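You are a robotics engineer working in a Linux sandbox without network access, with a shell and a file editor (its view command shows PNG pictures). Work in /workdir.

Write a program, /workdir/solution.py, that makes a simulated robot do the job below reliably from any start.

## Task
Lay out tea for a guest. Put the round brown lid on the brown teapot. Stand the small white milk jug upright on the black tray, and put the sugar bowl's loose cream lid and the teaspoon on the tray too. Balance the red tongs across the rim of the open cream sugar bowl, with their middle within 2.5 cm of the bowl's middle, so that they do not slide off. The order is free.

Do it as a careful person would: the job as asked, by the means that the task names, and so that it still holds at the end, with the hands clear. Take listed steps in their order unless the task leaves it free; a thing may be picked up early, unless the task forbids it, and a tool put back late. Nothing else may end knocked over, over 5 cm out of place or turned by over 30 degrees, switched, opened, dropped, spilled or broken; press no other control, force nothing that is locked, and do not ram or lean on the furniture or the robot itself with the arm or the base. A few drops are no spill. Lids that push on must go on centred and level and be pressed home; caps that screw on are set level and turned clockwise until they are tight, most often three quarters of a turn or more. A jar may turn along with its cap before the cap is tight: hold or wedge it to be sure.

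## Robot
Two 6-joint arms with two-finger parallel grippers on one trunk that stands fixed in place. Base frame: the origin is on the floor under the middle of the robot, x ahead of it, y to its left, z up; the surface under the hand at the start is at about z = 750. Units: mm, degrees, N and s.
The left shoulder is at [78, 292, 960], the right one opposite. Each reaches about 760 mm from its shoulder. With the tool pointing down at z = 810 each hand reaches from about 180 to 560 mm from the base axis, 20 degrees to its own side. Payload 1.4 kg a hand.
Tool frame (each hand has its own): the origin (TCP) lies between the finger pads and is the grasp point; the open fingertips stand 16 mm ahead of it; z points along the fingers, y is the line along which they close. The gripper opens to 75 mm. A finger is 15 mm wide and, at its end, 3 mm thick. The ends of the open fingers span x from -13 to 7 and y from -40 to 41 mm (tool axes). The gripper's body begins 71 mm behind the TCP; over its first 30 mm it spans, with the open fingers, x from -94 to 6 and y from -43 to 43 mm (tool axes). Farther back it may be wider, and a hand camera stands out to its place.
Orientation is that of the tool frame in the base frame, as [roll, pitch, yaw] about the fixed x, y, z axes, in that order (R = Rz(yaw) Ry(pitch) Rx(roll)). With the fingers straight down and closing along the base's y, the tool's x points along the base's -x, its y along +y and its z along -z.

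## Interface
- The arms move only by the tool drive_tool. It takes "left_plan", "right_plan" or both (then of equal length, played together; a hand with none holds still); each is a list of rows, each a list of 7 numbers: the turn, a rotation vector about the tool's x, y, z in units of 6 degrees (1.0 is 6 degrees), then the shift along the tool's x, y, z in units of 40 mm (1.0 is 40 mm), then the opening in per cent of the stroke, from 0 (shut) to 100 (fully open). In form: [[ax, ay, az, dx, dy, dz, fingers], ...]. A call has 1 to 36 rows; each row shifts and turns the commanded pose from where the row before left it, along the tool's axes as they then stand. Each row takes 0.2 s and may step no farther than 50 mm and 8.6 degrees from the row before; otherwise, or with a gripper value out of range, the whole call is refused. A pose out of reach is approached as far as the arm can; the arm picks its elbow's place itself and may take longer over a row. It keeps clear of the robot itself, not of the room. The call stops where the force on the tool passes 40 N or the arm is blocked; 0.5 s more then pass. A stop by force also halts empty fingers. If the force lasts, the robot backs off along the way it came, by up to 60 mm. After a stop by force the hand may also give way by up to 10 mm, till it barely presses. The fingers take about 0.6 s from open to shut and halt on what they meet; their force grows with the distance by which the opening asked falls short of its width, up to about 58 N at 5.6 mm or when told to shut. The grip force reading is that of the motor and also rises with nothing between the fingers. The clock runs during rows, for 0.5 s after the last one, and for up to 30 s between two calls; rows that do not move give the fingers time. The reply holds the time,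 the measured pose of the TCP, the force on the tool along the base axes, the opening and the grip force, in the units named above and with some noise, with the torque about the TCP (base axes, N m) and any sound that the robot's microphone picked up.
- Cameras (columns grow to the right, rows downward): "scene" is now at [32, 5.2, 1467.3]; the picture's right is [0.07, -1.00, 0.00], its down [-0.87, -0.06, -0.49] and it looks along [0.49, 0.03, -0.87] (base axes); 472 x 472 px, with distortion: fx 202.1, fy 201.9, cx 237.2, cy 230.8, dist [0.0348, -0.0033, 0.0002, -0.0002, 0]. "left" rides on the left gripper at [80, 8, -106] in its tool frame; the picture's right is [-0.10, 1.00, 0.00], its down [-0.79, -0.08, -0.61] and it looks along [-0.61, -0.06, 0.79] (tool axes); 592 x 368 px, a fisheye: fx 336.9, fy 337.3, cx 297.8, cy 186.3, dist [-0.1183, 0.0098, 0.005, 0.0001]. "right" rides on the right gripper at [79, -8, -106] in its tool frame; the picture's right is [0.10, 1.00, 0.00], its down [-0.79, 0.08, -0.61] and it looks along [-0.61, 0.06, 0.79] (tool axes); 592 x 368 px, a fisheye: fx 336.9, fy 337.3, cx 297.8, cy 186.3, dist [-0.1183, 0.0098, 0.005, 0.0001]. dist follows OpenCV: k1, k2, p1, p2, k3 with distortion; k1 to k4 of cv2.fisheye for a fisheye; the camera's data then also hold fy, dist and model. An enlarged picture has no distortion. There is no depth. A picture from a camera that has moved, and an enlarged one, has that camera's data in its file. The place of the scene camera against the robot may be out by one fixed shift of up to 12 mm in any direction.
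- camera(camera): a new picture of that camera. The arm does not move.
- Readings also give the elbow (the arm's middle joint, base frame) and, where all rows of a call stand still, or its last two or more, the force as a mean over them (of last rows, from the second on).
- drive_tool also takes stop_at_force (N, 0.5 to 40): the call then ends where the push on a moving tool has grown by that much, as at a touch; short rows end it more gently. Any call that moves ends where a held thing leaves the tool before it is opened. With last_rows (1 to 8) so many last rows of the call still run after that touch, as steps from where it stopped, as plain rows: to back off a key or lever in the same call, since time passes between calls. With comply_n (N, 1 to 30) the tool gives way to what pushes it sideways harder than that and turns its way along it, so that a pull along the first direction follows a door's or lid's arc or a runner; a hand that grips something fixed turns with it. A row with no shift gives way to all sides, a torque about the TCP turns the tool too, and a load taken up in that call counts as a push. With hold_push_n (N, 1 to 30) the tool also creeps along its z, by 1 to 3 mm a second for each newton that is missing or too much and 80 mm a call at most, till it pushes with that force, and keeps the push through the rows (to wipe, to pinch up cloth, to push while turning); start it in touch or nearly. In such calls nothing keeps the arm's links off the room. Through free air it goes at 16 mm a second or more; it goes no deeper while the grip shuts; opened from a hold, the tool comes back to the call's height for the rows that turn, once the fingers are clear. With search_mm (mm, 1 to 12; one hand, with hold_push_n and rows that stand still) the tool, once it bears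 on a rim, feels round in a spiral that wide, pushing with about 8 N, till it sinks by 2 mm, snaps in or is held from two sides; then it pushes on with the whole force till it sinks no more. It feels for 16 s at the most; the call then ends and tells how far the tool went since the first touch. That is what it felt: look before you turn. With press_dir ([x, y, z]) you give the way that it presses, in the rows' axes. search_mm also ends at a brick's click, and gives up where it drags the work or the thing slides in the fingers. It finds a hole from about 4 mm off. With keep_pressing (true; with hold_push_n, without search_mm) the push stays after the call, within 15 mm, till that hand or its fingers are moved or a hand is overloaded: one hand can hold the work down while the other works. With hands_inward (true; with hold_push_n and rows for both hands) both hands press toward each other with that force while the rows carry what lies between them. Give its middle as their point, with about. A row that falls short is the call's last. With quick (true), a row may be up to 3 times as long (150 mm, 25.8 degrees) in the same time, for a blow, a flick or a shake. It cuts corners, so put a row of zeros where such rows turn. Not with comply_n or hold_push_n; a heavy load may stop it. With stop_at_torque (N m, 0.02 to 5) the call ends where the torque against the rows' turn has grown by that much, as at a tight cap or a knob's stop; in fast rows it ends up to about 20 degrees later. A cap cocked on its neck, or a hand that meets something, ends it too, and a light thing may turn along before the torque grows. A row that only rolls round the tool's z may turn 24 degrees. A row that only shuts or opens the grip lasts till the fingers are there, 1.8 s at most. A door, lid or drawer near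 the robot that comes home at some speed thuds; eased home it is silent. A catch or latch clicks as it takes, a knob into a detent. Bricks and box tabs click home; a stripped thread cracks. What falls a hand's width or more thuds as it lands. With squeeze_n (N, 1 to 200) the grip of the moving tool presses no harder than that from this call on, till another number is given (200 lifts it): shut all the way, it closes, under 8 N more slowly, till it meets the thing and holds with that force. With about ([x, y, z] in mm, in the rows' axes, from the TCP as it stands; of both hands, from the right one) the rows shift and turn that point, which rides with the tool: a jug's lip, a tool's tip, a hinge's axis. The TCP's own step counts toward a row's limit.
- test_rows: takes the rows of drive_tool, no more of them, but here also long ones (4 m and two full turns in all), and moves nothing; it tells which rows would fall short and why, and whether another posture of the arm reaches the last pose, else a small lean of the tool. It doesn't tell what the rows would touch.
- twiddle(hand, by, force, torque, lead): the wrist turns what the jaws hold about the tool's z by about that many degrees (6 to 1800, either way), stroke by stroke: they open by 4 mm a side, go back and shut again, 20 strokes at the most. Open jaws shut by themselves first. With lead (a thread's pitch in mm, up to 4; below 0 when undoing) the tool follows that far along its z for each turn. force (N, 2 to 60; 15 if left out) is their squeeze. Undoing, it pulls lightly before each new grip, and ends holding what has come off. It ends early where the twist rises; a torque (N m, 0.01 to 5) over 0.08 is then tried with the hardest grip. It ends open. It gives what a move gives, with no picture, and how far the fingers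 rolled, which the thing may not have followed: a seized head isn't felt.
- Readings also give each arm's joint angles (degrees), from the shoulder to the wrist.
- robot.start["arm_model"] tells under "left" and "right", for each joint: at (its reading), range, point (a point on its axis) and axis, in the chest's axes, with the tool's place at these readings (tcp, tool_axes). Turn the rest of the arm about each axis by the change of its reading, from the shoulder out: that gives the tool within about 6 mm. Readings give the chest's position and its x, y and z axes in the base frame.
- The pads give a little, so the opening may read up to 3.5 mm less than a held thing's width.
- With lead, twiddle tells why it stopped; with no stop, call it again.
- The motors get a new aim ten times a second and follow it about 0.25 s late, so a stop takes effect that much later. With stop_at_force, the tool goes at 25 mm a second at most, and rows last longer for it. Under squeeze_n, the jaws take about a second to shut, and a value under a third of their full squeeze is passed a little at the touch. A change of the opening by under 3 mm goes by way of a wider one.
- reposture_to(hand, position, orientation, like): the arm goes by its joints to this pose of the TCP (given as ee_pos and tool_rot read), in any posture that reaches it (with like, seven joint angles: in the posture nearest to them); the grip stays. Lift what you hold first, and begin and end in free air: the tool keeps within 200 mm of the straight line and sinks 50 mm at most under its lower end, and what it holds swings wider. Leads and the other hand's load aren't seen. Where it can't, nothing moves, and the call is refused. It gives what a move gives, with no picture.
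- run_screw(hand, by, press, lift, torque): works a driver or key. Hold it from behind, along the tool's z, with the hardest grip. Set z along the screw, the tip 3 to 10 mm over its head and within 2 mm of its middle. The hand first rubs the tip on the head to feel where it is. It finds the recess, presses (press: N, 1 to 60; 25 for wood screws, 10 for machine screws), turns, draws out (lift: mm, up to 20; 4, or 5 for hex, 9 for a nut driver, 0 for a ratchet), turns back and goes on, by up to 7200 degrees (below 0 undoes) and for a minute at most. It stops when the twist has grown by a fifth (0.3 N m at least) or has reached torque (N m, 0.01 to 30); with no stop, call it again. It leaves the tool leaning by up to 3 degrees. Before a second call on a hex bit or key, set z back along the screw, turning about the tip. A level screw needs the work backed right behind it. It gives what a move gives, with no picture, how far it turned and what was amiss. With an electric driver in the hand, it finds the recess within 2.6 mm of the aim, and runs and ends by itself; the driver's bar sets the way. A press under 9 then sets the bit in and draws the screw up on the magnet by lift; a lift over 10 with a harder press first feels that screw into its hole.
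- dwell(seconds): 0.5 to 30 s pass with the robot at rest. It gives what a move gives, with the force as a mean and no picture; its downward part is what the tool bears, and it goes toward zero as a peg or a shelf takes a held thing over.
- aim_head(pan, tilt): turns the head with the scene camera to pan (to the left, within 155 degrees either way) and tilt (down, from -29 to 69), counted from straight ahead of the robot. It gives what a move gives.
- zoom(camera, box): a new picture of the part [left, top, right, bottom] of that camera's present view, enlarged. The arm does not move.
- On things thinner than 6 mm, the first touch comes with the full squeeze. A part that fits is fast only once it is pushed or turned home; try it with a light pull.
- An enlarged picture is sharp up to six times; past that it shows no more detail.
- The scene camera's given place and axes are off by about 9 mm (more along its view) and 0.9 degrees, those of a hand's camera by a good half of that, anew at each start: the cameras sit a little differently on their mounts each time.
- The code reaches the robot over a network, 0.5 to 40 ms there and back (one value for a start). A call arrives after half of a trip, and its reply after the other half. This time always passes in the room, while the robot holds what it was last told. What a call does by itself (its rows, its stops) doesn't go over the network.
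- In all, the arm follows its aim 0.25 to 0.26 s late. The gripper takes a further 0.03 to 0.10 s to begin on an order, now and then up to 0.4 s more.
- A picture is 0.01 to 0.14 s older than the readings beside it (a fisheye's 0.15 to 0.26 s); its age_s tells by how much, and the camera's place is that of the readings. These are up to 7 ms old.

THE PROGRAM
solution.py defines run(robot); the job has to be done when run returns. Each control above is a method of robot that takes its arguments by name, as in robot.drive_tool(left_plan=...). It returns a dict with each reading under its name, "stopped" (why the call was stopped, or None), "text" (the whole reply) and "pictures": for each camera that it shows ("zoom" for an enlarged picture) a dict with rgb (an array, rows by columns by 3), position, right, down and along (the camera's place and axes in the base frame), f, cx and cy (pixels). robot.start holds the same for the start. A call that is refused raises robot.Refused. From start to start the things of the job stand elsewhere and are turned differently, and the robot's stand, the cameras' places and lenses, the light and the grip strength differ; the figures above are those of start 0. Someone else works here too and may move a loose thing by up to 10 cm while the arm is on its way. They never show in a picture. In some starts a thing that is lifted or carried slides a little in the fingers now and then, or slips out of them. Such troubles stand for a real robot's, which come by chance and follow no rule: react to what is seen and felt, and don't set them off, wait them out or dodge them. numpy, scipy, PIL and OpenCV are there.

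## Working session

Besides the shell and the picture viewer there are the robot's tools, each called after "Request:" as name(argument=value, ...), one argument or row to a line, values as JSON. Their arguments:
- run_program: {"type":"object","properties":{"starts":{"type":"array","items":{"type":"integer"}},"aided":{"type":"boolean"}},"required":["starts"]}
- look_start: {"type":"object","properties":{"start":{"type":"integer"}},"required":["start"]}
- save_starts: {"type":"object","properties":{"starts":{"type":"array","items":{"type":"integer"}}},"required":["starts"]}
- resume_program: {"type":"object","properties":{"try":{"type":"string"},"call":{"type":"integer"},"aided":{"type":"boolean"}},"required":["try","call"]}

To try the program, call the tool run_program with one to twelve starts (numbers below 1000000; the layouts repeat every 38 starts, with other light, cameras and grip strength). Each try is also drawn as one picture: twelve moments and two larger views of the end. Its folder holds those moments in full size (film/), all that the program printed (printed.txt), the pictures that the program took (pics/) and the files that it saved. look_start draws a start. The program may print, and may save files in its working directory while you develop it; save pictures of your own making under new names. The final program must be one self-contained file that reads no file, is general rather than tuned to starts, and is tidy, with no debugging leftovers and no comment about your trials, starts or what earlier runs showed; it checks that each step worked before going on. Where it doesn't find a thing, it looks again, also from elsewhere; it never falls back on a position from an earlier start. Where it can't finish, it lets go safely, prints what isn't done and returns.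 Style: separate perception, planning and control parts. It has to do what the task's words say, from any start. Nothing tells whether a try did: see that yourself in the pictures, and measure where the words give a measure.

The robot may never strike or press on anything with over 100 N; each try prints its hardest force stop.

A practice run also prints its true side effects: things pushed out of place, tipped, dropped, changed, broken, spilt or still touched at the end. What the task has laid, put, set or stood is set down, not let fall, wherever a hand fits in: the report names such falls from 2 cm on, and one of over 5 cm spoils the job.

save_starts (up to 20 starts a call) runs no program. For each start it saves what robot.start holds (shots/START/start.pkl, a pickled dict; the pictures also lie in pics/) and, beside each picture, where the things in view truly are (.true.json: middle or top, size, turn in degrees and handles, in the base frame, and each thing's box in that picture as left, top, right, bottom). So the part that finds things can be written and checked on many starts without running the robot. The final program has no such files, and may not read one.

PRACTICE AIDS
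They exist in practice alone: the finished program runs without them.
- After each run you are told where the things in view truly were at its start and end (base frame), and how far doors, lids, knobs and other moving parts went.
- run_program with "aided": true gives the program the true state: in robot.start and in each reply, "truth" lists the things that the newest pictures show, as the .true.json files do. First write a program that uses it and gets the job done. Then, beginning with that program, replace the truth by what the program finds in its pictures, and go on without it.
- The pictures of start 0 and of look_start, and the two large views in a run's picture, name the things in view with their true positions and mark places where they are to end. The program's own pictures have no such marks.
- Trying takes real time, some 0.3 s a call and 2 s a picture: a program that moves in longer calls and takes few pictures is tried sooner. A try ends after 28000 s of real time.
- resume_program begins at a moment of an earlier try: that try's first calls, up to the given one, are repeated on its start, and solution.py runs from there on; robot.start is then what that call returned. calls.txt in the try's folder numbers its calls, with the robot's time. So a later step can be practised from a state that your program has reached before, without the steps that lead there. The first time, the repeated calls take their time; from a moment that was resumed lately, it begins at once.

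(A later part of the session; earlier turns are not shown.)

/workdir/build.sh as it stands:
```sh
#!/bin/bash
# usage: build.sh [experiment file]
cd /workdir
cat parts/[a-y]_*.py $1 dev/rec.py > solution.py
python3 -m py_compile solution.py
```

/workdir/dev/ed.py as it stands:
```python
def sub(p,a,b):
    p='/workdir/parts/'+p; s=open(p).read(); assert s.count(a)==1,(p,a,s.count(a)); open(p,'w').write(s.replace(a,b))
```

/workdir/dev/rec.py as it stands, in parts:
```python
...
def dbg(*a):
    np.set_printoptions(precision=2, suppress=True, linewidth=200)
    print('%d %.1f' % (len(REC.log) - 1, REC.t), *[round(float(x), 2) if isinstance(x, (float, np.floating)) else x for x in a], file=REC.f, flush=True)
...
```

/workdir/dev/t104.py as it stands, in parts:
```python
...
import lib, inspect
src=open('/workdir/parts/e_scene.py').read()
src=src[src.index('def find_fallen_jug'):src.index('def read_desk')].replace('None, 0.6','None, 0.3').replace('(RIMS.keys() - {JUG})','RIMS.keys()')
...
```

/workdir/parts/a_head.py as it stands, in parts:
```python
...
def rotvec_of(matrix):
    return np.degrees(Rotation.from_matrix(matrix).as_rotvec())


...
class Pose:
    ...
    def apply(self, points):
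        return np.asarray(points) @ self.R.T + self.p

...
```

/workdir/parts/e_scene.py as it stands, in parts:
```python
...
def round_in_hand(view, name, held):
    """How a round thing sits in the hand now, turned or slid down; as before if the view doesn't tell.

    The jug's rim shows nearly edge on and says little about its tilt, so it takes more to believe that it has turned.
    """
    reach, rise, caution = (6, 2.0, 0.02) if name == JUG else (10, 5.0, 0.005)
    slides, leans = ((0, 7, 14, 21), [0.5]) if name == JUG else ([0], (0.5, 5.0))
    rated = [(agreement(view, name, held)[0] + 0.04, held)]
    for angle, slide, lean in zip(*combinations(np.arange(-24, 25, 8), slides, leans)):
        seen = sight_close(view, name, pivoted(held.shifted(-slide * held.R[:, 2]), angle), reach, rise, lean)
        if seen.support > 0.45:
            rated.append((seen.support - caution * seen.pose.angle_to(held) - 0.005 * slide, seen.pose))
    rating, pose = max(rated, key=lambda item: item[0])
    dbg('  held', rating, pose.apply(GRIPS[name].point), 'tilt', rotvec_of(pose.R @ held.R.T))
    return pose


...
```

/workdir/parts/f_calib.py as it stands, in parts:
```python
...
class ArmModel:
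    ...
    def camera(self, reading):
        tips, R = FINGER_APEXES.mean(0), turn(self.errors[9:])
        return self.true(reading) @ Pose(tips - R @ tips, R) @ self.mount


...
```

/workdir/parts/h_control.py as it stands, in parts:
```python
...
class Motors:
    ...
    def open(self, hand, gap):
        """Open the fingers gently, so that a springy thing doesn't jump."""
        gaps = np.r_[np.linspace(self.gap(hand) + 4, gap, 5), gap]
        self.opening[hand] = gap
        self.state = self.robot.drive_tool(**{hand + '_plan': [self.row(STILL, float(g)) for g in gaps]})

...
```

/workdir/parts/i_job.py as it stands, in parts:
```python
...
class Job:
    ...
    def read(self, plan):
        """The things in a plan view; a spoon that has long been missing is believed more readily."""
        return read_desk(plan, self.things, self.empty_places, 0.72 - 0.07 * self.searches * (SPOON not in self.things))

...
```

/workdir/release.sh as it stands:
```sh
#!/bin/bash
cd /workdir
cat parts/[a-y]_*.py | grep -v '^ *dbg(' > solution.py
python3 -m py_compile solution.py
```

Request:
resume_program(
  try="047_start501",
  call=90,
  aided=true,
)

```text
start 501: the program crashed; ended at 91 s after 1 calls; force stops 0; side effects: teapot lid is still touched; picture: runs/049_start501/film.png
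truly, at the start (base frame, mm): teapot lid middle [502.0, 160.0, 770.0], turned -60.0 degrees; teapot middle [590.0, 328.0, 797.0], turned -176.0 degrees; milk jug middle [586.0, -112.0, 800.0], turned 93.0 degrees; tea tray top [350.0, -253.0, 755.0], turned -82.0 degrees; sugar bowl lid middle [623.0, 120.0, 768.0], turned 124.0 degrees; teaspoon middle [314.0, -35.0, 757.0], turned -2.0 degrees; tongs middle [343.0, 251.0, 765.0], turned -90.0 degrees; sugar bowl middle [292.0, 64.0, 782.0], turned 113.0 degrees; leather tray middle [350.0, -253.0, 761.0], turned -82.0 degrees; top desk drawer middle [459.0, 30.0, 613.0], slid to 0.0 (shut 0.0, open 360.0); mobile phone middle [613.0, 529.0, 755.0], turned -84.0 degrees
truly, at the end (base frame, mm): teapot lid middle [586.0, 328.0, 862.0], turned -40.0 degrees; teapot middle [590.0, 328.0, 797.0], turned -176.0 degrees; milk jug middle [586.0, -112.0, 800.0], turned 93.0 degrees; tea tray top [350.0, -253.0, 755.0], turned -82.0 degrees; sugar bowl lid middle [623.0, 120.0, 768.0], turned 124.0 degrees; teaspoon middle [314.0, -35.0, 757.0], turned -2.0 degrees; tongs middle [343.0, 251.0, 765.0], turned -90.0 degrees; sugar bowl middle [292.0, 64.0, 782.0], turned 113.0 degrees; stoneware cup middle [769.0, 225.0, 785.0], turned 44.0 degrees; mobile phone middle [613.0, 529.0, 755.0], turned -84.0 degrees; stoneware cup middle [768.0, 137.0, 785.0], turned 111.0 degrees; stoneware cup middle [877.0, 230.0, 785.0], turned -90.0 degrees; earbud case lid middle [732.0, 596.0, 770.0], turned to -0.0 degrees (shut 0.0, open 100.0); earbud case middle [732.0, 596.0, 757.0], turned -66.0 degrees; leather tray middle [350.0, -253.0, 761.0], turned -82.0 degrees; stoneware cup middle [868.0, 137.0, 785.0], turned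 -23.0 degrees
truly, parts that move: top desk drawer slides from 0 (shut) to 360 (open) mm: 0 at the start, 0 to 0 on the way, 0 at the end; kettle lid turns from 0 (shut) to 80 (open) degrees: 0 at the start, 0 to 0 on the way, 0 at the end; earbud case lid turns from 0 (shut) to 100 (open) degrees: -0 at the start, -0 to -0 on the way, -0 at the end
{'name': 'teapot lid', 'centre': [586.0, 328.0, 862.0], 'size': [73.0, 73.0, 40.0], 'yaw': -40.0, 'tilt': 2, 'foot_top_z': [840.0, 883.0], 'handles': [[586.0, 328.0, 878.0]]}
{'name': 'teapot', 'centre': [590.0, 328.0, 797.0], 'size': [213.0, 117.0, 94.0], 'yaw': -176.0, 'tilt': 0, 'foot_top_z': [750.0, 844.0], 'handles': [[490.0, 321.0, 804.0]]}
Traceback (most recent call last):
  File "solution.py", line 6, in run
    print(r['left_ee_pos'], r['left_tool_rot'])
          ~^^^^^^^^^^^^^^^
KeyError: 'left_ee_pos'
```

```bash
cd /workdir; cat > solution.py <<'EOF'
import numpy as np
from scipy.spatial.transform import Rotation
def run(robot):
    s = robot.start
    for k in range(6):
        R = Rotation.from_euler('xyz', s['left_tool_rot'], degrees=True).as_matrix()
        d = R.T @ [0, 0, -2.0] / 40
        s = robot.drive_tool(left_plan=[[0, 0, 0, *d.tolist(), 0]])
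        r = robot.camera(camera='left')
        print(s['left_ee_pos'], s['left_wrist_force'], [(t['centre'], t['tilt']) for t in r.get('truth') or [] if t['name'] == 'teapot lid'])
EOF
```

```text
(no output)
```

Request:
resume_program(
  try="047_start501",
  call=90,
  aided=true,
)

```text
start 501: the program ran to its end; ended at 96 s after 12 calls; force stops 0; side effects: teapot lid is still touched; picture: runs/050_start501/film.png
truly, at the start (base frame, mm): teapot lid middle [502.0, 160.0, 770.0], turned -60.0 degrees; teapot middle [590.0, 328.0, 797.0], turned -176.0 degrees; milk jug middle [586.0, -112.0, 800.0], turned 93.0 degrees; tea tray top [350.0, -253.0, 755.0], turned -82.0 degrees; sugar bowl lid middle [623.0, 120.0, 768.0], turned 124.0 degrees; teaspoon middle [314.0, -35.0, 757.0], turned -2.0 degrees; tongs middle [343.0, 251.0, 765.0], turned -90.0 degrees; sugar bowl middle [292.0, 64.0, 782.0], turned 113.0 degrees; leather tray middle [350.0, -253.0, 761.0], turned -82.0 degrees; top desk drawer middle [459.0, 30.0, 613.0], slid to 0.0 (shut 0.0, open 360.0); mobile phone middle [613.0, 529.0, 755.0], turned -84.0 degrees
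truly, at the end (base frame, mm): teapot lid middle [589.0, 328.0, 859.0], turned -40.0 degrees; teapot middle [590.0, 328.0, 797.0], turned -176.0 degrees; milk jug middle [586.0, -112.0, 800.0], turned 93.0 degrees; tea tray top [350.0, -253.0, 755.0], turned -82.0 degrees; sugar bowl lid middle [623.0, 120.0, 768.0], turned 124.0 degrees; teaspoon middle [314.0, -35.0, 757.0], turned -2.0 degrees; tongs middle [343.0, 251.0, 765.0], turned -90.0 degrees; sugar bowl middle [292.0, 64.0, 782.0], turned 113.0 degrees; stoneware cup middle [769.0, 225.0, 785.0], turned 44.0 degrees; mobile phone middle [613.0, 529.0, 755.0], turned -84.0 degrees; stoneware cup middle [768.0, 137.0, 785.0], turned 111.0 degrees; stoneware cup middle [877.0, 230.0, 785.0], turned -90.0 degrees; earbud case lid middle [732.0, 596.0, 770.0], turned to -0.0 degrees (shut 0.0, open 100.0); earbud case middle [732.0, 596.0, 757.0], turned -66.0 degrees; leather tray middle [350.0, -253.0, 761.0], turned -82.0 degrees; stoneware cup middle [868.0, 137.0, 785.0], turned -23.0 degrees
truly, parts that move: top desk drawer slides from 0 (shut) to 360 (open) mm: 0 at the start, 0 to 0 on the way, 0 at the end; earbud case lid turns from 0 (shut) to 100 (open) degrees: -0 at the start, -0 to -0 on the way, -0 at the end
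[583.7, 328.3, 888.6] [5.7, 0.6, 1.5] [([588.0, 328.0, 862.0], 2)]
[583.6, 329.0, 887.4] [0.8, 0.1, 0.4] [([588.0, 328.0, 861.0], 2)]
[583.6, 329.3, 886.3] [1.4, 0.1, 1.2] [([588.0, 328.0, 860.0], 2)]
[583.9, 329.5, 885.8] [-0.1, -0.2, 1.6] [([588.0, 328.0, 860.0], 2)]
[584.8, 329.3, 884.3] [2.9, 0.8, 3.3] [([589.0, 328.0, 859.0], 2)]
[584.9, 329.3, 884.0] [1.9, -0.5, 3.2] [([589.0, 328.0, 859.0], 2)]
```

Request:
resume_program(
  try="047_start501",
  call=115,
  aided=true,
)

```text
start 501: the program ran to its end; ended at 114 s after 12 calls; force stops 0; side effects: teapot lid is still touched; picture: runs/051_start501/film.png
truly, at the start (base frame, mm): teapot lid middle [502.0, 160.0, 770.0], turned -60.0 degrees; teapot middle [590.0, 328.0, 797.0], turned -176.0 degrees; milk jug middle [586.0, -112.0, 800.0], turned 93.0 degrees; tea tray top [350.0, -253.0, 755.0], turned -82.0 degrees; sugar bowl lid middle [623.0, 120.0, 768.0], turned 124.0 degrees; teaspoon middle [314.0, -35.0, 757.0], turned -2.0 degrees; tongs middle [343.0, 251.0, 765.0], turned -90.0 degrees; sugar bowl middle [292.0, 64.0, 782.0], turned 113.0 degrees; leather tray middle [350.0, -253.0, 761.0], turned -82.0 degrees; top desk drawer middle [459.0, 30.0, 613.0], slid to 0.0 (shut 0.0, open 360.0); mobile phone middle [613.0, 529.0, 755.0], turned -84.0 degrees
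truly, at the end (base frame, mm): teapot lid middle [594.0, 329.0, 860.0], turned -39.0 degrees; teapot middle [591.0, 329.0, 798.0], turned -177.0 degrees; milk jug middle [586.0, -112.0, 800.0], turned 93.0 degrees; tea tray top [350.0, -253.0, 755.0], turned -82.0 degrees; sugar bowl lid middle [623.0, 120.0, 768.0], turned 124.0 degrees; teaspoon middle [314.0, -35.0, 757.0], turned -2.0 degrees; tongs middle [343.0, 251.0, 765.0], turned -90.0 degrees; sugar bowl middle [292.0, 64.0, 782.0], turned 113.0 degrees; stoneware cup middle [769.0, 225.0, 785.0], turned 44.0 degrees; mobile phone middle [613.0, 529.0, 755.0], turned -84.0 degrees; stoneware cup middle [768.0, 137.0, 785.0], turned 111.0 degrees; stoneware cup middle [877.0, 230.0, 785.0], turned -90.0 degrees; earbud case lid middle [732.0, 596.0, 770.0], turned to -0.0 degrees (shut 0.0, open 100.0); earbud case middle [732.0, 596.0, 757.0], turned -66.0 degrees; leather tray middle [350.0, -253.0, 761.0], turned -82.0 degrees; stoneware cup middle [868.0, 137.0, 785.0], turned -23.0 degrees
truly, parts that move: top desk drawer slides from 0 (shut) to 360 (open) mm: 0 at the start, 0 to 0 on the way, 0 at the end; earbud case lid turns from 0 (shut) to 100 (open) degrees: -0 at the start, -0 to -0 on the way, -0 at the end
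[585.9, 329.2, 885.0] [3.1, 0.9, 3.5] [([590.0, 329.0, 859.0], 2)]
[587.0, 329.0, 884.8] [2.7, 0.2, 4.2] [([591.0, 329.0, 859.0], 2)]
[587.2, 329.2, 884.8] [3.0, -0.1, 4.5] [([591.0, 329.0, 859.0], 2)]
[587.9, 329.4, 884.7] [2.8, 0.3, 4.9] [([592.0, 329.0, 859.0], 3)]
[587.8, 329.3, 884.5] [2.4, -0.8, 4.7] [([592.0, 329.0, 859.0], 3)]
[588.8, 329.1, 884.5] [1.8, -0.3, 6.1] [([594.0, 329.0, 860.0], 3)]
```

```bash
cd /workdir; ./release.sh; cp solution.py dev/release_052.py; wc solution.py; grep -n "dbg\|traceback\|truth\|pickle\|open(" solution.py; awk 'length>120' solution.py; cat > dev/lint.py <<'EOF'
import ast, re, collections
src=open('/workdir/solution.py').read(); tree=ast.parse(src)
words=collections.Counter(re.findall(r'[A-Za-z_]\w*', re.sub(r'(?s)""".*?"""','',re.sub(r'#.*','',src))))
for n in ast.walk(tree):
    if isinstance(n,(ast.FunctionDef,ast.ClassDef)) and words[n.name]<2 and not n.name.startswith('__'): print('unused def',n.name)
    if isinstance(n,(ast.Import,ast.ImportFrom)):
        for a in n.names:
            if words[a.asname or a.name]<2: print('unused import',a.name)
    if isinstance(n,ast.FunctionDef):
        st=[x.id for x in ast.walk(n) if isinstance(x,ast.Name) and isinstance(x.ctx,ast.Store)]+[a.arg for a in n.args.args]
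        ld={x.id for x in ast.walk(n) if isinstance(x,ast.Name) and isinstance(x.ctx,ast.Load)}
        for s in set(st)-ld-{'_','self'}: print('unused local',n.name,s)
for n in tree.body:
    if isinstance(n,ast.Assign):
        for x in ast.walk(n):
            if isinstance(x,ast.Name) and isinstance(x.ctx,ast.Store) and words[x.id]<2: print('unused const',x.id)
EOF
python3 dev/lint.py; cat parts/b_view.py parts/d_stencil.py parts/f_calib.py
```

```text
  2190  12862 102740 solution.py
1692:    def open(self, hand, gap):
1836:        self.motors.open(self.hand, self.grip.gap)
unused local round_in_hand rating


# ======================================================================================
# Perception
# ======================================================================================

class View:
    """A picture with its camera: projects points, casts rays and holds derived images."""

    def __init__(self, picture):
        self.rgb = np.asarray(picture['rgb'], np.float32)
        u, _, v = np.linalg.svd(np.c_[picture['right'], picture['down'], picture['along']])
        self.pose = Pose(vec(*picture['position']), u @ v)
        self.focal = vec(picture['f'], picture.get('fy', picture['f']))
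        self.centre = vec(picture['cx'], picture['cy'])
        self.dist = picture.get('dist')
        self.fisheye = picture.get('model') == 'fisheye'
        self.valid = np.ones(self.rgb.shape[:2], bool)
        self.layers = {}

    def seen_from(self, pose):
        """The same picture, taken to be seen from another camera pose."""
        other = copy.copy(self)
        other.pose = pose
        return other

    def project(self, points):
        q = self.pose.local(points)
        x, y, z, k = q[..., 0], q[..., 1], q[..., 2], self.dist
        if self.fisheye:
            r = np.hypot(x, y)
            t = np.minimum(np.arctan2(r, z), 1.6)
            scale = t * (1 + k[0] * t**2 + k[1] * t**4 + k[2] * t**6 + k[3] * t**8) / np.maximum(r, 1e-9)
            u, v = x * scale, y * scale
        else:
            u, v = x / np.maximum(z, 1.0), y / np.maximum(z, 1.0)
            if k is not None:
                r2 = np.minimum(u * u + v * v, 5.0)
                scale = 1 + k[0] * r2 + k[1] * r2**2 + k[4] * r2**3
                u, v = (u * scale + 2 * k[2] * u * v + k[3] * (r2 + 2 * u * u),
                        v * scale + k[2] * (r2 + 2 * v * v) + 2 * k[3] * u * v)
        return np.stack([u, v], -1) * self.focal + self.centre

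    def rays(self, pixels):
        n, k = (np.atleast_2d(pixels) - self.centre) / self.focal, self.dist
        if self.fisheye:
            r = np.linalg.norm(n, axis=1)
            t = r.copy()
            for _ in range(20):
                t = r / (1 + k[0] * t**2 + k[1] * t**4 + k[2] * t**6 + k[3] * t**8)
            d = np.c_[n * (np.sin(t) / np.maximum(r, 1e-9))[:, None], np.cos(t)]
        else:
            if k is not None:
                n = cv2.undistortPoints(n[:, None], np.eye(3), np.array(k))[:, 0]
            d = np.c_[n, np.ones(len(n))]
        return d / np.linalg.norm(d, axis=1)[:, None] @ self.pose.R.T

    def at_height(self, pixels, z):
        d = self.rays(pixels)
        return self.pose.p + d * ((z - self.pose.p[2]) / d[:, 2])[:, None]

    def shows(self, pixels, border=1):
        height, width = self.valid.shape
        u, v = pixels[..., 0], pixels[..., 1]
        inside = (u >= border) & (u <= width - 1 - border) & (v >= border) & (v <= height - 1 - border)
        return inside & self.valid[np.clip(v, 0, height - 1).astype(int), np.clip(u, 0, width - 1).astype(int)]

    def layer(self, name, spread=0.0):
        """One colour feature as an image, blurred by `spread`, on a log scale on which the desk is about zero."""
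        if (name, spread) not in self.layers:
            image = blur(self.layer(name), spread) if spread else LAYERS[name](self)
            self.layers[name, spread] = np.ascontiguousarray(image, np.float32)
        return self.layers[name, spread]

    def values(self, name, points):
        """A layer's values at 3D points; NaN where they are out of view."""
        pixels = self.project(points)
        return np.where(self.shows(pixels), sample(self.layer(name), pixels), np.nan)

    def without(self, layer):
        """The same view with the places where a layer is high marked as not valid."""
        other = copy.copy(self)
        other.valid = self.valid & (cv2.dilate(self.layer(layer), np.ones((7, 7))) < 0.5)
        return other


def sample(image, pixels):
    grid = np.clip(pixels, -9, 9999).astype(np.float32).reshape(-1, pixels.shape[-2], 2)
    found = cv2.remap(image, grid[..., 0], grid[..., 1], cv2.INTER_LINEAR, borderMode=cv2.BORDER_REPLICATE)
    return found.reshape(pixels.shape[:-1] + image.shape[2:])


def blur(image, sigma):
    return cv2.GaussianBlur(image, (0, 0), sigma)


def log_colour(view):
    """Log colour relative to the desk, which is the commonest of the brighter colours."""
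    pixels = view.rgb[view.valid][::7]
    desk = np.median(pixels[pixels.sum(1) >= np.percentile(pixels.sum(1), 45)], 0)
    return np.log((blur(view.rgb, 0.8) / desk + 0.07) / 1.07)


def glints(view):
    """Where a small highlight on something dark is near."""
    light, patch = view.layer('light'), cv2.getStructuringElement(cv2.MORPH_ELLIPSE, (13, 13))
    ground = cv2.morphologyEx(light, cv2.MORPH_OPEN, patch)
    return cv2.dilate(ramp(light - ground, 0.4, 0.9) * ramp(light, -0.6, -0.1) * ramp(ground, -0.4, -0.7), patch)


def edge_directions(view, faint):
    """Edges as (cos, sin) of twice their normal's angle, at most of unit length; `faint` ones get half that."""
    dy, dx = np.gradient(view.layer('colour'), axis=(0, 1))
    dx, dy = (np.dstack([d / 1.7, 1.15 * (d - d.mean(2, keepdims=True))]) for d in (dx, dy))
    xx, yy, xy = (blur((a * b).sum(2), 1.0) for a, b in ((dx, dx), (dy, dy), (dx, dy)))
    return np.dstack([xx - yy, 2 * xy]) / (xx + yy + faint**2)[..., None] * view.valid[..., None]


LAYERS = {
    'colour': log_colour,
    'light': lambda v: np.log(np.exp(v.layer('colour')).mean(2)),
    'dark': lambda v: -v.layer('light'),
    'red': lambda v: v.layer('colour')[..., 0] - v.layer('colour')[..., 1],
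    'blue': lambda v: v.layer('colour')[..., 2] - v.layer('colour')[..., 0],
    'brown': lambda v: ramp(v.layer('red'), 0.15, 0.3) * ramp(v.layer('blue'), -0.25, -0.45),
    'scarlet': lambda v: ramp(v.layer('red'), 0.6, 1.1),
    'red, not brown': lambda v: ramp(2 * v.layer('red') + v.layer('blue'), 0.3, 0.65),
    'black': lambda v: ramp(v.layer('light'), -0.8, -1.4),
    'china': lambda v: ramp(v.layer('blue'), 0.03, 0.15) + 0.5 * ramp(v.layer('light'), 0.0, 0.3),
    'edges': lambda v: edge_directions(v, 0.02),
    'bold edges': lambda v: edge_directions(v, 0.08),
    'glint': glints,
}


def plan_view(views, eye, x_range, y_range, step=1.0, z=DESK):
    """Redraw views that share one eye as if it looked straight down; a pixel is `step` mm at height z."""
    xs, ys = np.arange(x_range[1], x_range[0], -step), np.arange(y_range[1], y_range[0], -step)
    grid = np.stack(np.broadcast_arrays(xs[:, None], ys[None, :], z), -1)
    total, weight = np.zeros(grid.shape, np.float32), np.zeros(grid.shape[:2], np.float32)
    for view in views:
        pixels = view.project(grid)
        size = vec(*view.rgb.shape[1::-1])
        inward = np.minimum(pixels, size - pixels).min(-1)
        w = view.shows(pixels) * np.clip(inward / 20, 0.01, 1) * (view.focal[0] / 200) ** 4
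        total += w[..., None] * sample(view.rgb, pixels)
        weight += w
    plan = View(dict(rgb=total / np.maximum(weight, 1e-9)[..., None], position=eye,
                     right=[0, -1, 0], down=[-1, 0, 0], along=[0, 0, -1], f=(eye[2] - z) / step,
                     cx=(ys[0] - eye[1]) / step, cy=(xs[0] - eye[0]) / step))
    plan.valid = weight > 0
    return plan


def match_exposure(tile, overview):
    """Scale an enlarged picture's colours to those of the whole picture."""
    height, width = tile.rgb.shape[:2]
    pixels = np.stack(np.meshgrid(np.arange(4.0, width, 8), np.arange(4.0, height, 8)), -1)
    there = overview.project(tile.pose.p + 1000 * tile.rays(pixels.reshape(-1, 2))).reshape(pixels.shape)
    own = sample(blur(tile.rgb, 3), pixels).reshape(-1, 3)
    other = sample(overview.rgb, there).reshape(-1, 3)
    good = (np.minimum(own, other).min(1) > 25) & (np.maximum(own, other).max(1) < 240)
    if good.sum() > 50:
        tile.rgb = tile.rgb * np.median(other[good] / own[good], 0)


# ---- Other things are found by stencils: points that lie on them and points that lie beside them ----

def oval(x, along, across, z, count):
    return vec(x, 0, z) + heading(np.arange(count) * 360.0 / count) * [along, across, 0]


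def both_sides(points):
    return np.r_[points, points * [1, -1, 1]]


def sides(weight, points):
    """An outline along a line of points and its mirror image."""
    return weight, both_sides(points), both_sides(unit(np.cross(UP, np.gradient(points, axis=0))))


def frame(half_x, half_y, z):
    side = np.r_[line((-half_x, half_y, z), (half_x, half_y, z), 24), line((half_x, 0, z), (half_x, half_y, z), 8),
                 line((-half_x, 0, z), (-half_x, half_y, z), 8)]
    return both_sides(side)


@dataclass(frozen=True, eq=False)
class Stencil:
    """Groups of (layer, weight, points) and outlines as (weight, points, normals), in the thing's frame."""
    groups: tuple
    outlines: tuple = ()

    def terms(self, view, pose):
        """(layer, points, weights) for a thing at a pose; its score is the sum of their weighted means."""
        areas = [(layer, pose.apply(points), np.full((len(points), 1), weight))
                 for layer, weight, points in self.groups]
        edges = [('bold edges', pose.apply(points), weight * edge_weights(view, pose, points, normals))
                 for weight, points, normals in self.outlines]
        return areas + edges

    def score(self, view, pose, shifts, spins):
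        """Scores of a pose for every shift (n, 3) and turn about the vertical (m,), as an (m, n) array."""
        return np.stack([sum(weighted_mean(view, view.layer(layer), points + shifts[:, None], weights)
                             for layer, points, weights in self.terms(view, pose.spun(spin))) for spin in spins])

    def refine(self, view, guess, reach, swing):
        """The best pose and its score within `reach` mm and `swing` degrees of a guess."""
        pose = guess
        for _ in range(3):
            steps = np.linspace(-reach, reach, 2 * int(np.clip(reach / 2, 3, 12)) + 1)
            spins = np.linspace(-swing, swing, 2 * int(np.clip(swing / 2.5, 2, 8)) + 1)
            shifts = block(steps, steps, [0])
            scores = self.score(view, pose, shifts, spins)
            i, j = np.unravel_index(scores.argmax(), scores.shape)
            pose = pose.spun(spins[i]).shifted(shifts[j])
            reach, swing = steps[1] - steps[0], spins[1] - spins[0]
        return pose, scores.max()

    def search(self, plan, z, yaws, shrink=2, count=3):
        """The best few (pose, score) anywhere in a plan view, best first."""
        middle, half = vec(*plan.pose.p[:2], z), (250 if shrink > 2 else 120) // shrink
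        size, images, maps = 2 * half + 1, {}, []
        for layer in {term[0] for term in self.terms(plan, standing(*middle))}:
            image = np.atleast_3d(plan.layer(layer)) * plan.valid[..., None]
            images[layer] = [blur(channel, 0.8 * shrink)[::shrink, ::shrink].copy() for channel in cv2.split(image)]
        for yaw in yaws:
            kernels = {layer: np.zeros((size, size, len(images[layer])), np.float32) for layer in images}
            for layer, points, weights in self.terms(plan, standing(*middle, yaw)):
                offsets = np.round((plan.project(points) - plan.project(middle)) / shrink).astype(int) + half
                np.add.at(kernels[layer], (offsets[:, 1], offsets[:, 0]), weights / len(points))
            maps.append(sum(cv2.filter2D(image, -1, kernel, borderType=cv2.BORDER_CONSTANT)
                            for layer in images for image, kernel in zip(images[layer], cv2.split(kernels[layer]))))
        found = []
        for pixel in peaks(np.max(maps, 0), count, 14 // shrink + 5):
            yaw = yaws[np.argmax([m[int(pixel[1]), int(pixel[0])] for m in maps])]
            found.append(self.refine(plan, standing(*plan.at_height(pixel * shrink, z)[0], yaw), 14, 5))
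        return sorted(found, key=lambda item: -item[1])


# The tongs' red hinge end and tips, and the ground round them and between their arms.
TONGS_RED = np.r_[both_sides(np.r_[line((-62, 7, 17), (18, 16, 17), 20), line((56, 21, 17), (78, 22, 17), 8)]),
                  line((-88, 0, 17), (-68, 0, 17), 6)]
TONGS_GROUND = np.r_[both_sides(np.r_[line((-62, 19, 17), (18, 28, 17), 10), line((30, 18, 17), (42, 19, 17), 4),
                                      line((92, 16, 17), (92, 28, 17), 3)]),
                     line((0, 0, 17), (80, 0, 17), 10), line((-102, -4, 17), (-102, 4, 17), 3)]
SPOON_HANDLE = np.r_[line((-66, 4.8, 3), (-40, 4, 5), 7), line((-36, 3.9, 5), (18, 2.2, 10), 12)]
SPOON_BOWL = oval(46, 23, 14, 11, 28)[1:13]
STENCILS = {
    TONGS: Stencil((('scarlet', 1.0, TONGS_RED), ('scarlet', -0.5, TONGS_GROUND))),
    SPOON: Stencil((('glint', 0.2, oval(46, 5, 3, 5, 6)), ('scarlet', -1.5, oval(46, 12, 7, 5, 12))),
                   (sides(0.5, SPOON_HANDLE), sides(0.5, SPOON_BOWL), sides(-0.2, line((-96, 4, 2), (-78, 4, 2), 5)))),
    TRAY: Stencil((('black', 0.5, frame(*TRAY_HALF - 4, 14)), ('black', 0.5, frame(*TRAY_HALF - 14, 10)),
                   ('black', -0.4, frame(*TRAY_HALF + 5, 14)), ('black', -0.3, frame(*TRAY_HALF + 16, 10)))),
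}

# Tongs that have fallen may stand on one arm; the other then shows as a broad band.
TONGS_BAND = np.concatenate([line((-55, y, 22), (18, y, 36), 10) for y in (-8, 0, 8)]
                            + [line((62, 0, 45), (78, 0, 48), 6)])
TONGS_BAND_GROUND = both_sides(np.r_[line((-55, 20, 22), (18, 20, 36), 10), line((34, 0, 39), (46, 0, 42), 3),
                                     line((92, 2, 51), (92, 10, 51), 2)])
TONGS_ON_SIDE = Stencil((('scarlet', 1.0, TONGS_BAND), ('scarlet', -0.5, TONGS_BAND_GROUND)))

# Handles and spouts tell which way the teapot and the jug are turned.
POT_HANDLE = vec((64, 0, 82), (78, 0, 83), (91, 0, 77), (99, 0, 64), (99, 0, 50), (90, 0, 37), (76, 0, 29))
POT_SPOUT = line((-66, 0, 44), (-103, 0, 89), 7)
JUG_HANDLE = vec((38, 0, 84), (48, 0, 86), (58, 0, 83), (67, 0, 74), (71, 0, 62), (68, 0, 50), (58, 0, 39))
JUG_SPOUT = both_sides(line((-37.5, 1, 98.5), (-32, 8.5, 98.5), 5))
YAW_STENCILS = {
    TEAPOT: Stencil((('brown', 1.0, POT_HANDLE), ('brown', 1.0, POT_SPOUT),
                     ('brown', -0.4, both_sides(np.r_[POT_HANDLE[2:5], POT_SPOUT[3:]] + [0, 20, 0])))),
    JUG: Stencil((('china', 0.2, JUG_HANDLE), ('china', -0.15, both_sides(JUG_HANDLE + [0, 13, 0])),
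                  ('light', 1.0, JUG_SPOUT), ('light', -1.0, line((-29, -5, 98.5), (-29, 5, 98.5), 5))),
                 (sides(0.6, line((-37, 2, 99), (-27, 14, 99), 7)),
                  sides(-0.6, line((-29.5, 1, 99), (-29, 6, 99), 3)))),
}


def find_yaw(plan, name, place):
    yaws = np.arange(0.0, 360.0, 3.0)
    return yaws[YAW_STENCILS[name].score(plan, standing(*place), np.zeros((1, 3)), yaws).argmax()]


# ======================================================================================
# Calibration
# ======================================================================================

# An arm's errors: six joint zeros, sag at shoulder, elbow and wrist, and the camera's turn on its mount.
ARM_MEAN = vec(0, 0, 0, 0, 0, 0, 0.25, 0.1, 0.5, -0.25, -0.3, 0)
ARM_SPREAD = vec(0.9, 1.1, 1.5, 2.2, 1.3, 3.2, 0.2, 0.2, 0.35, 0.5, 0.4, 0.3)
HEAD_SPREAD = vec(12, 12, 15, 1, 1, 1)
PLAY = 0.25


@dataclass
class ArmModel:
    """Maps the motors' reading of a hand's pose to where the hand truly is, and back."""
    hand: str
    mount: Pose = None
    errors: np.ndarray = field(default_factory=ARM_MEAN.copy)

    def true(self, reading):
        joints = joints_for(self.hand, reading.p, reading.R)[0]
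        levers = np.sin(np.radians(np.cumsum(joints[1:4]))) * [UPPER_ARM, FOREARM[0], 150]
        sag = self.errors[6:9] * np.cumsum(levers[::-1])[::-1] / [400, 300, 100]
        return pose_at(self.hand, joints + self.errors[:6] + np.r_[0, sag, 0, 0])

    def reading_for(self, true):
        reading = true
        for _ in range(5):
            reached = self.true(reading)
            reading = Pose(reading.p + true.p - reached.p, true.R @ reached.R.T @ reading.R)
        return reading

    def camera(self, reading):
        tips, R = FINGER_APEXES.mean(0), turn(self.errors[9:])
        return self.true(reading) @ Pose(tips - R @ tips, R) @ self.mount


@dataclass
class Look:
    """A hand camera's picture with the hand's reading."""
    hand: str
    reading: Pose
    view: View


def corrected(pose, errors):
    return Pose(pose.p + errors[:3], turn(errors[3:]) @ pose.R)


def rough_turn(looks, arm, things):
    """The turn of a hand camera, in its own axes, that brings most expected rims onto rims in its pictures."""
    reach, steps = 90, np.arange(-11, 11.1, 0.7)
    turns = np.stack(np.meshgrid(steps, steps, np.arange(-8, 8.1, 2)), -1).reshape(-1, 3)
    matrices = Rotation.from_rotvec(turns, degrees=True).as_matrix()
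    score = -0.002 * (turns**2).sum(1)
    for look in looks:
        view = look.view.seen_from(arm.camera(look.reading))
        for name, pose in things.items():
            centre = rim_centre(name, pose)
            if np.abs(view.project(centre) - view.centre).max() < 330 and np.linalg.norm(centre - view.pose.p) < 560:
                votes = cv2.dilate(np.maximum(rim_votes(view, name, pose, reach) - 0.3, 0), np.ones((15, 15)))
                shifts = view.project(view.pose.apply(view.pose.local(centre) @ matrices)) - view.project(centre)
                score = score + sample(np.pad(blur(votes, 3), 1), shifts + reach + 1)
    return turns[score.argmax()]


def sight_near(view, name, guess, reach, rise=20.0, lean=0.0):
    """Find a round thing within `reach` pixels of where it is expected; None if it isn't in view."""
    centre = rim_centre(name, guess)
    if view.shows(outline(view, RIMS[name][0], guess)[0]).mean() < 0.3:
        return None
    shift = peaks(rim_votes(view, name, guess, reach), 1, 1)[0] - reach
    there = view.pose.p + view.rays(view.project(centre) + shift)[0] * np.linalg.norm(centre - view.pose.p)
    return fit_round(view, name, guess.shifted(there - centre), rise, lean)


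def miss_in_sigmas(expected, measured, focal):
    """Differences between two points in a camera's axes, scaled by how well a rim's centre is measured."""
    distance = np.linalg.norm(measured)
    along = (expected - measured) @ measured / distance
    return np.r_[(expected - measured - along * measured / distance) * focal / distance / 0.7, along / distance / 0.015]


class Calibration:
    """Corrects the head camera and both arms, so that all cameras agree on where the round things stand."""

    def __init__(self, plan, things):
        self.head = np.zeros(6)
        self.arms = {hand: ArmModel(hand) for hand in HANDS}
        self.plan_pose = plan.pose
        self.landmarks = {name: plan.pose.local(rim_centre(name, pose)) for name, pose in things.items()}
        self.matches = []

    def things(self, head):
        camera, found = corrected(self.plan_pose, head), {}
        for name, seen in self.landmarks.items():
            ray = camera.R @ seen
            x, y, _ = camera.p + ray * (DESK + RIMS[name][0].height - camera.p[2]) / ray[2]
            found[name] = standing(x, y)
        return found

    def match(self, looks, turns, reach):
        self.matches = []
        for index, look in enumerate(looks):
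            camera = self.arms[look.hand].camera(look.reading)
            view = look.view.seen_from(Pose(camera.p, camera.R @ turn(turns[look.hand])))
            for name, pose in self.things(self.head).items():
                near = np.linalg.norm(pose.p - camera.p) < 600
                seen = near and sight_near(view, name, pose, reach, lean=0.5 if reach < 15 else 4.0)
                if seen and seen.support > 0.5:
                    self.matches.append((index, name, view.pose.local(rim_centre(name, seen.pose))))

    def adjust(self, looks):
        """Least squares over all errors; each look may also have a little play of its own."""
        def unpack(x):
            arms = {hand: replace(self.arms[hand], errors=ARM_MEAN + ARM_SPREAD * part)
                    for hand, part in zip(HANDS, np.split(x[6:6 + 2 * len(ARM_MEAN)], 2))}
            return x[:6] * HEAD_SPREAD, arms, x[6 + 2 * len(ARM_MEAN):].reshape(-1, 3) * PLAY

        def misses(x):
            head, arms, play = unpack(x)
            things = self.things(head)
            cameras = [corrected(arms[look.hand].camera(look.reading), np.r_[0, 0, 0, own])
                       for look, own in zip(looks, play)]
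            return np.array([miss_in_sigmas(cameras[i].local(rim_centre(name, things[name])), seen,
                                            looks[i].view.focal[0]) for i, name, seen in self.matches]).reshape(-1, 4)

        x = np.zeros(6 + 2 * len(ARM_MEAN) + 3 * len(looks))
        for tolerance in (1000, 30, 10, 4, 3, 3):
            miss = misses(x)
            slope = np.stack([(misses(x + 0.01 * e) - miss).ravel() / 0.01 for e in np.eye(len(x))], 1)
            weight = np.repeat(1 / (1 + (miss**2).sum(1) / tolerance**2), 4)
            x -= np.linalg.solve(slope.T * weight @ slope + np.eye(len(x)), slope.T @ (weight * miss.ravel()) + x)
        self.head, self.arms, _ = unpack(x)
        return np.linalg.norm(misses(x), axis=1)

    def solve(self, looks):
        """Returns, for each hand, how many rims in its looks agree with the result."""
        turns = {hand: rough_turn([look for look in looks if look.hand == hand], arm, self.things(self.head))
                 for hand, arm in self.arms.items()}
        for reach in (22, 12, 5):
            self.match(looks, turns, reach)
            misses = self.adjust(looks)
            turns = dict.fromkeys(HANDS, np.zeros(3))
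        agreed = [looks[match[0]].hand for match, miss in zip(self.matches, misses) if miss < 4]
        return {hand: agreed.count(hand) for hand in HANDS}
```

```bash
cd /workdir/dev; python3 - <<'EOF'
from ed import sub
sub('e_scene.py', '''    rating, pose = max(rated, key=lambda item: item[0])
    dbg('  held', rating, pose.apply(GRIPS[name].point), 'tilt', rotvec_of(pose.R @ held.R.T))
    return pose
''', '''    dbg('  held', *[a for r, p in [max(rated, key=lambda item: item[0])] for a in (r, p.apply(GRIPS[name].point), 'tilt', rotvec_of(p.R @ held.R.T))])
    return max(rated, key=lambda item: item[0])[1]
''')
EOF
cd ..; ./release.sh; python3 dev/lint.py; ./build.sh
```

```text
(no output)
```

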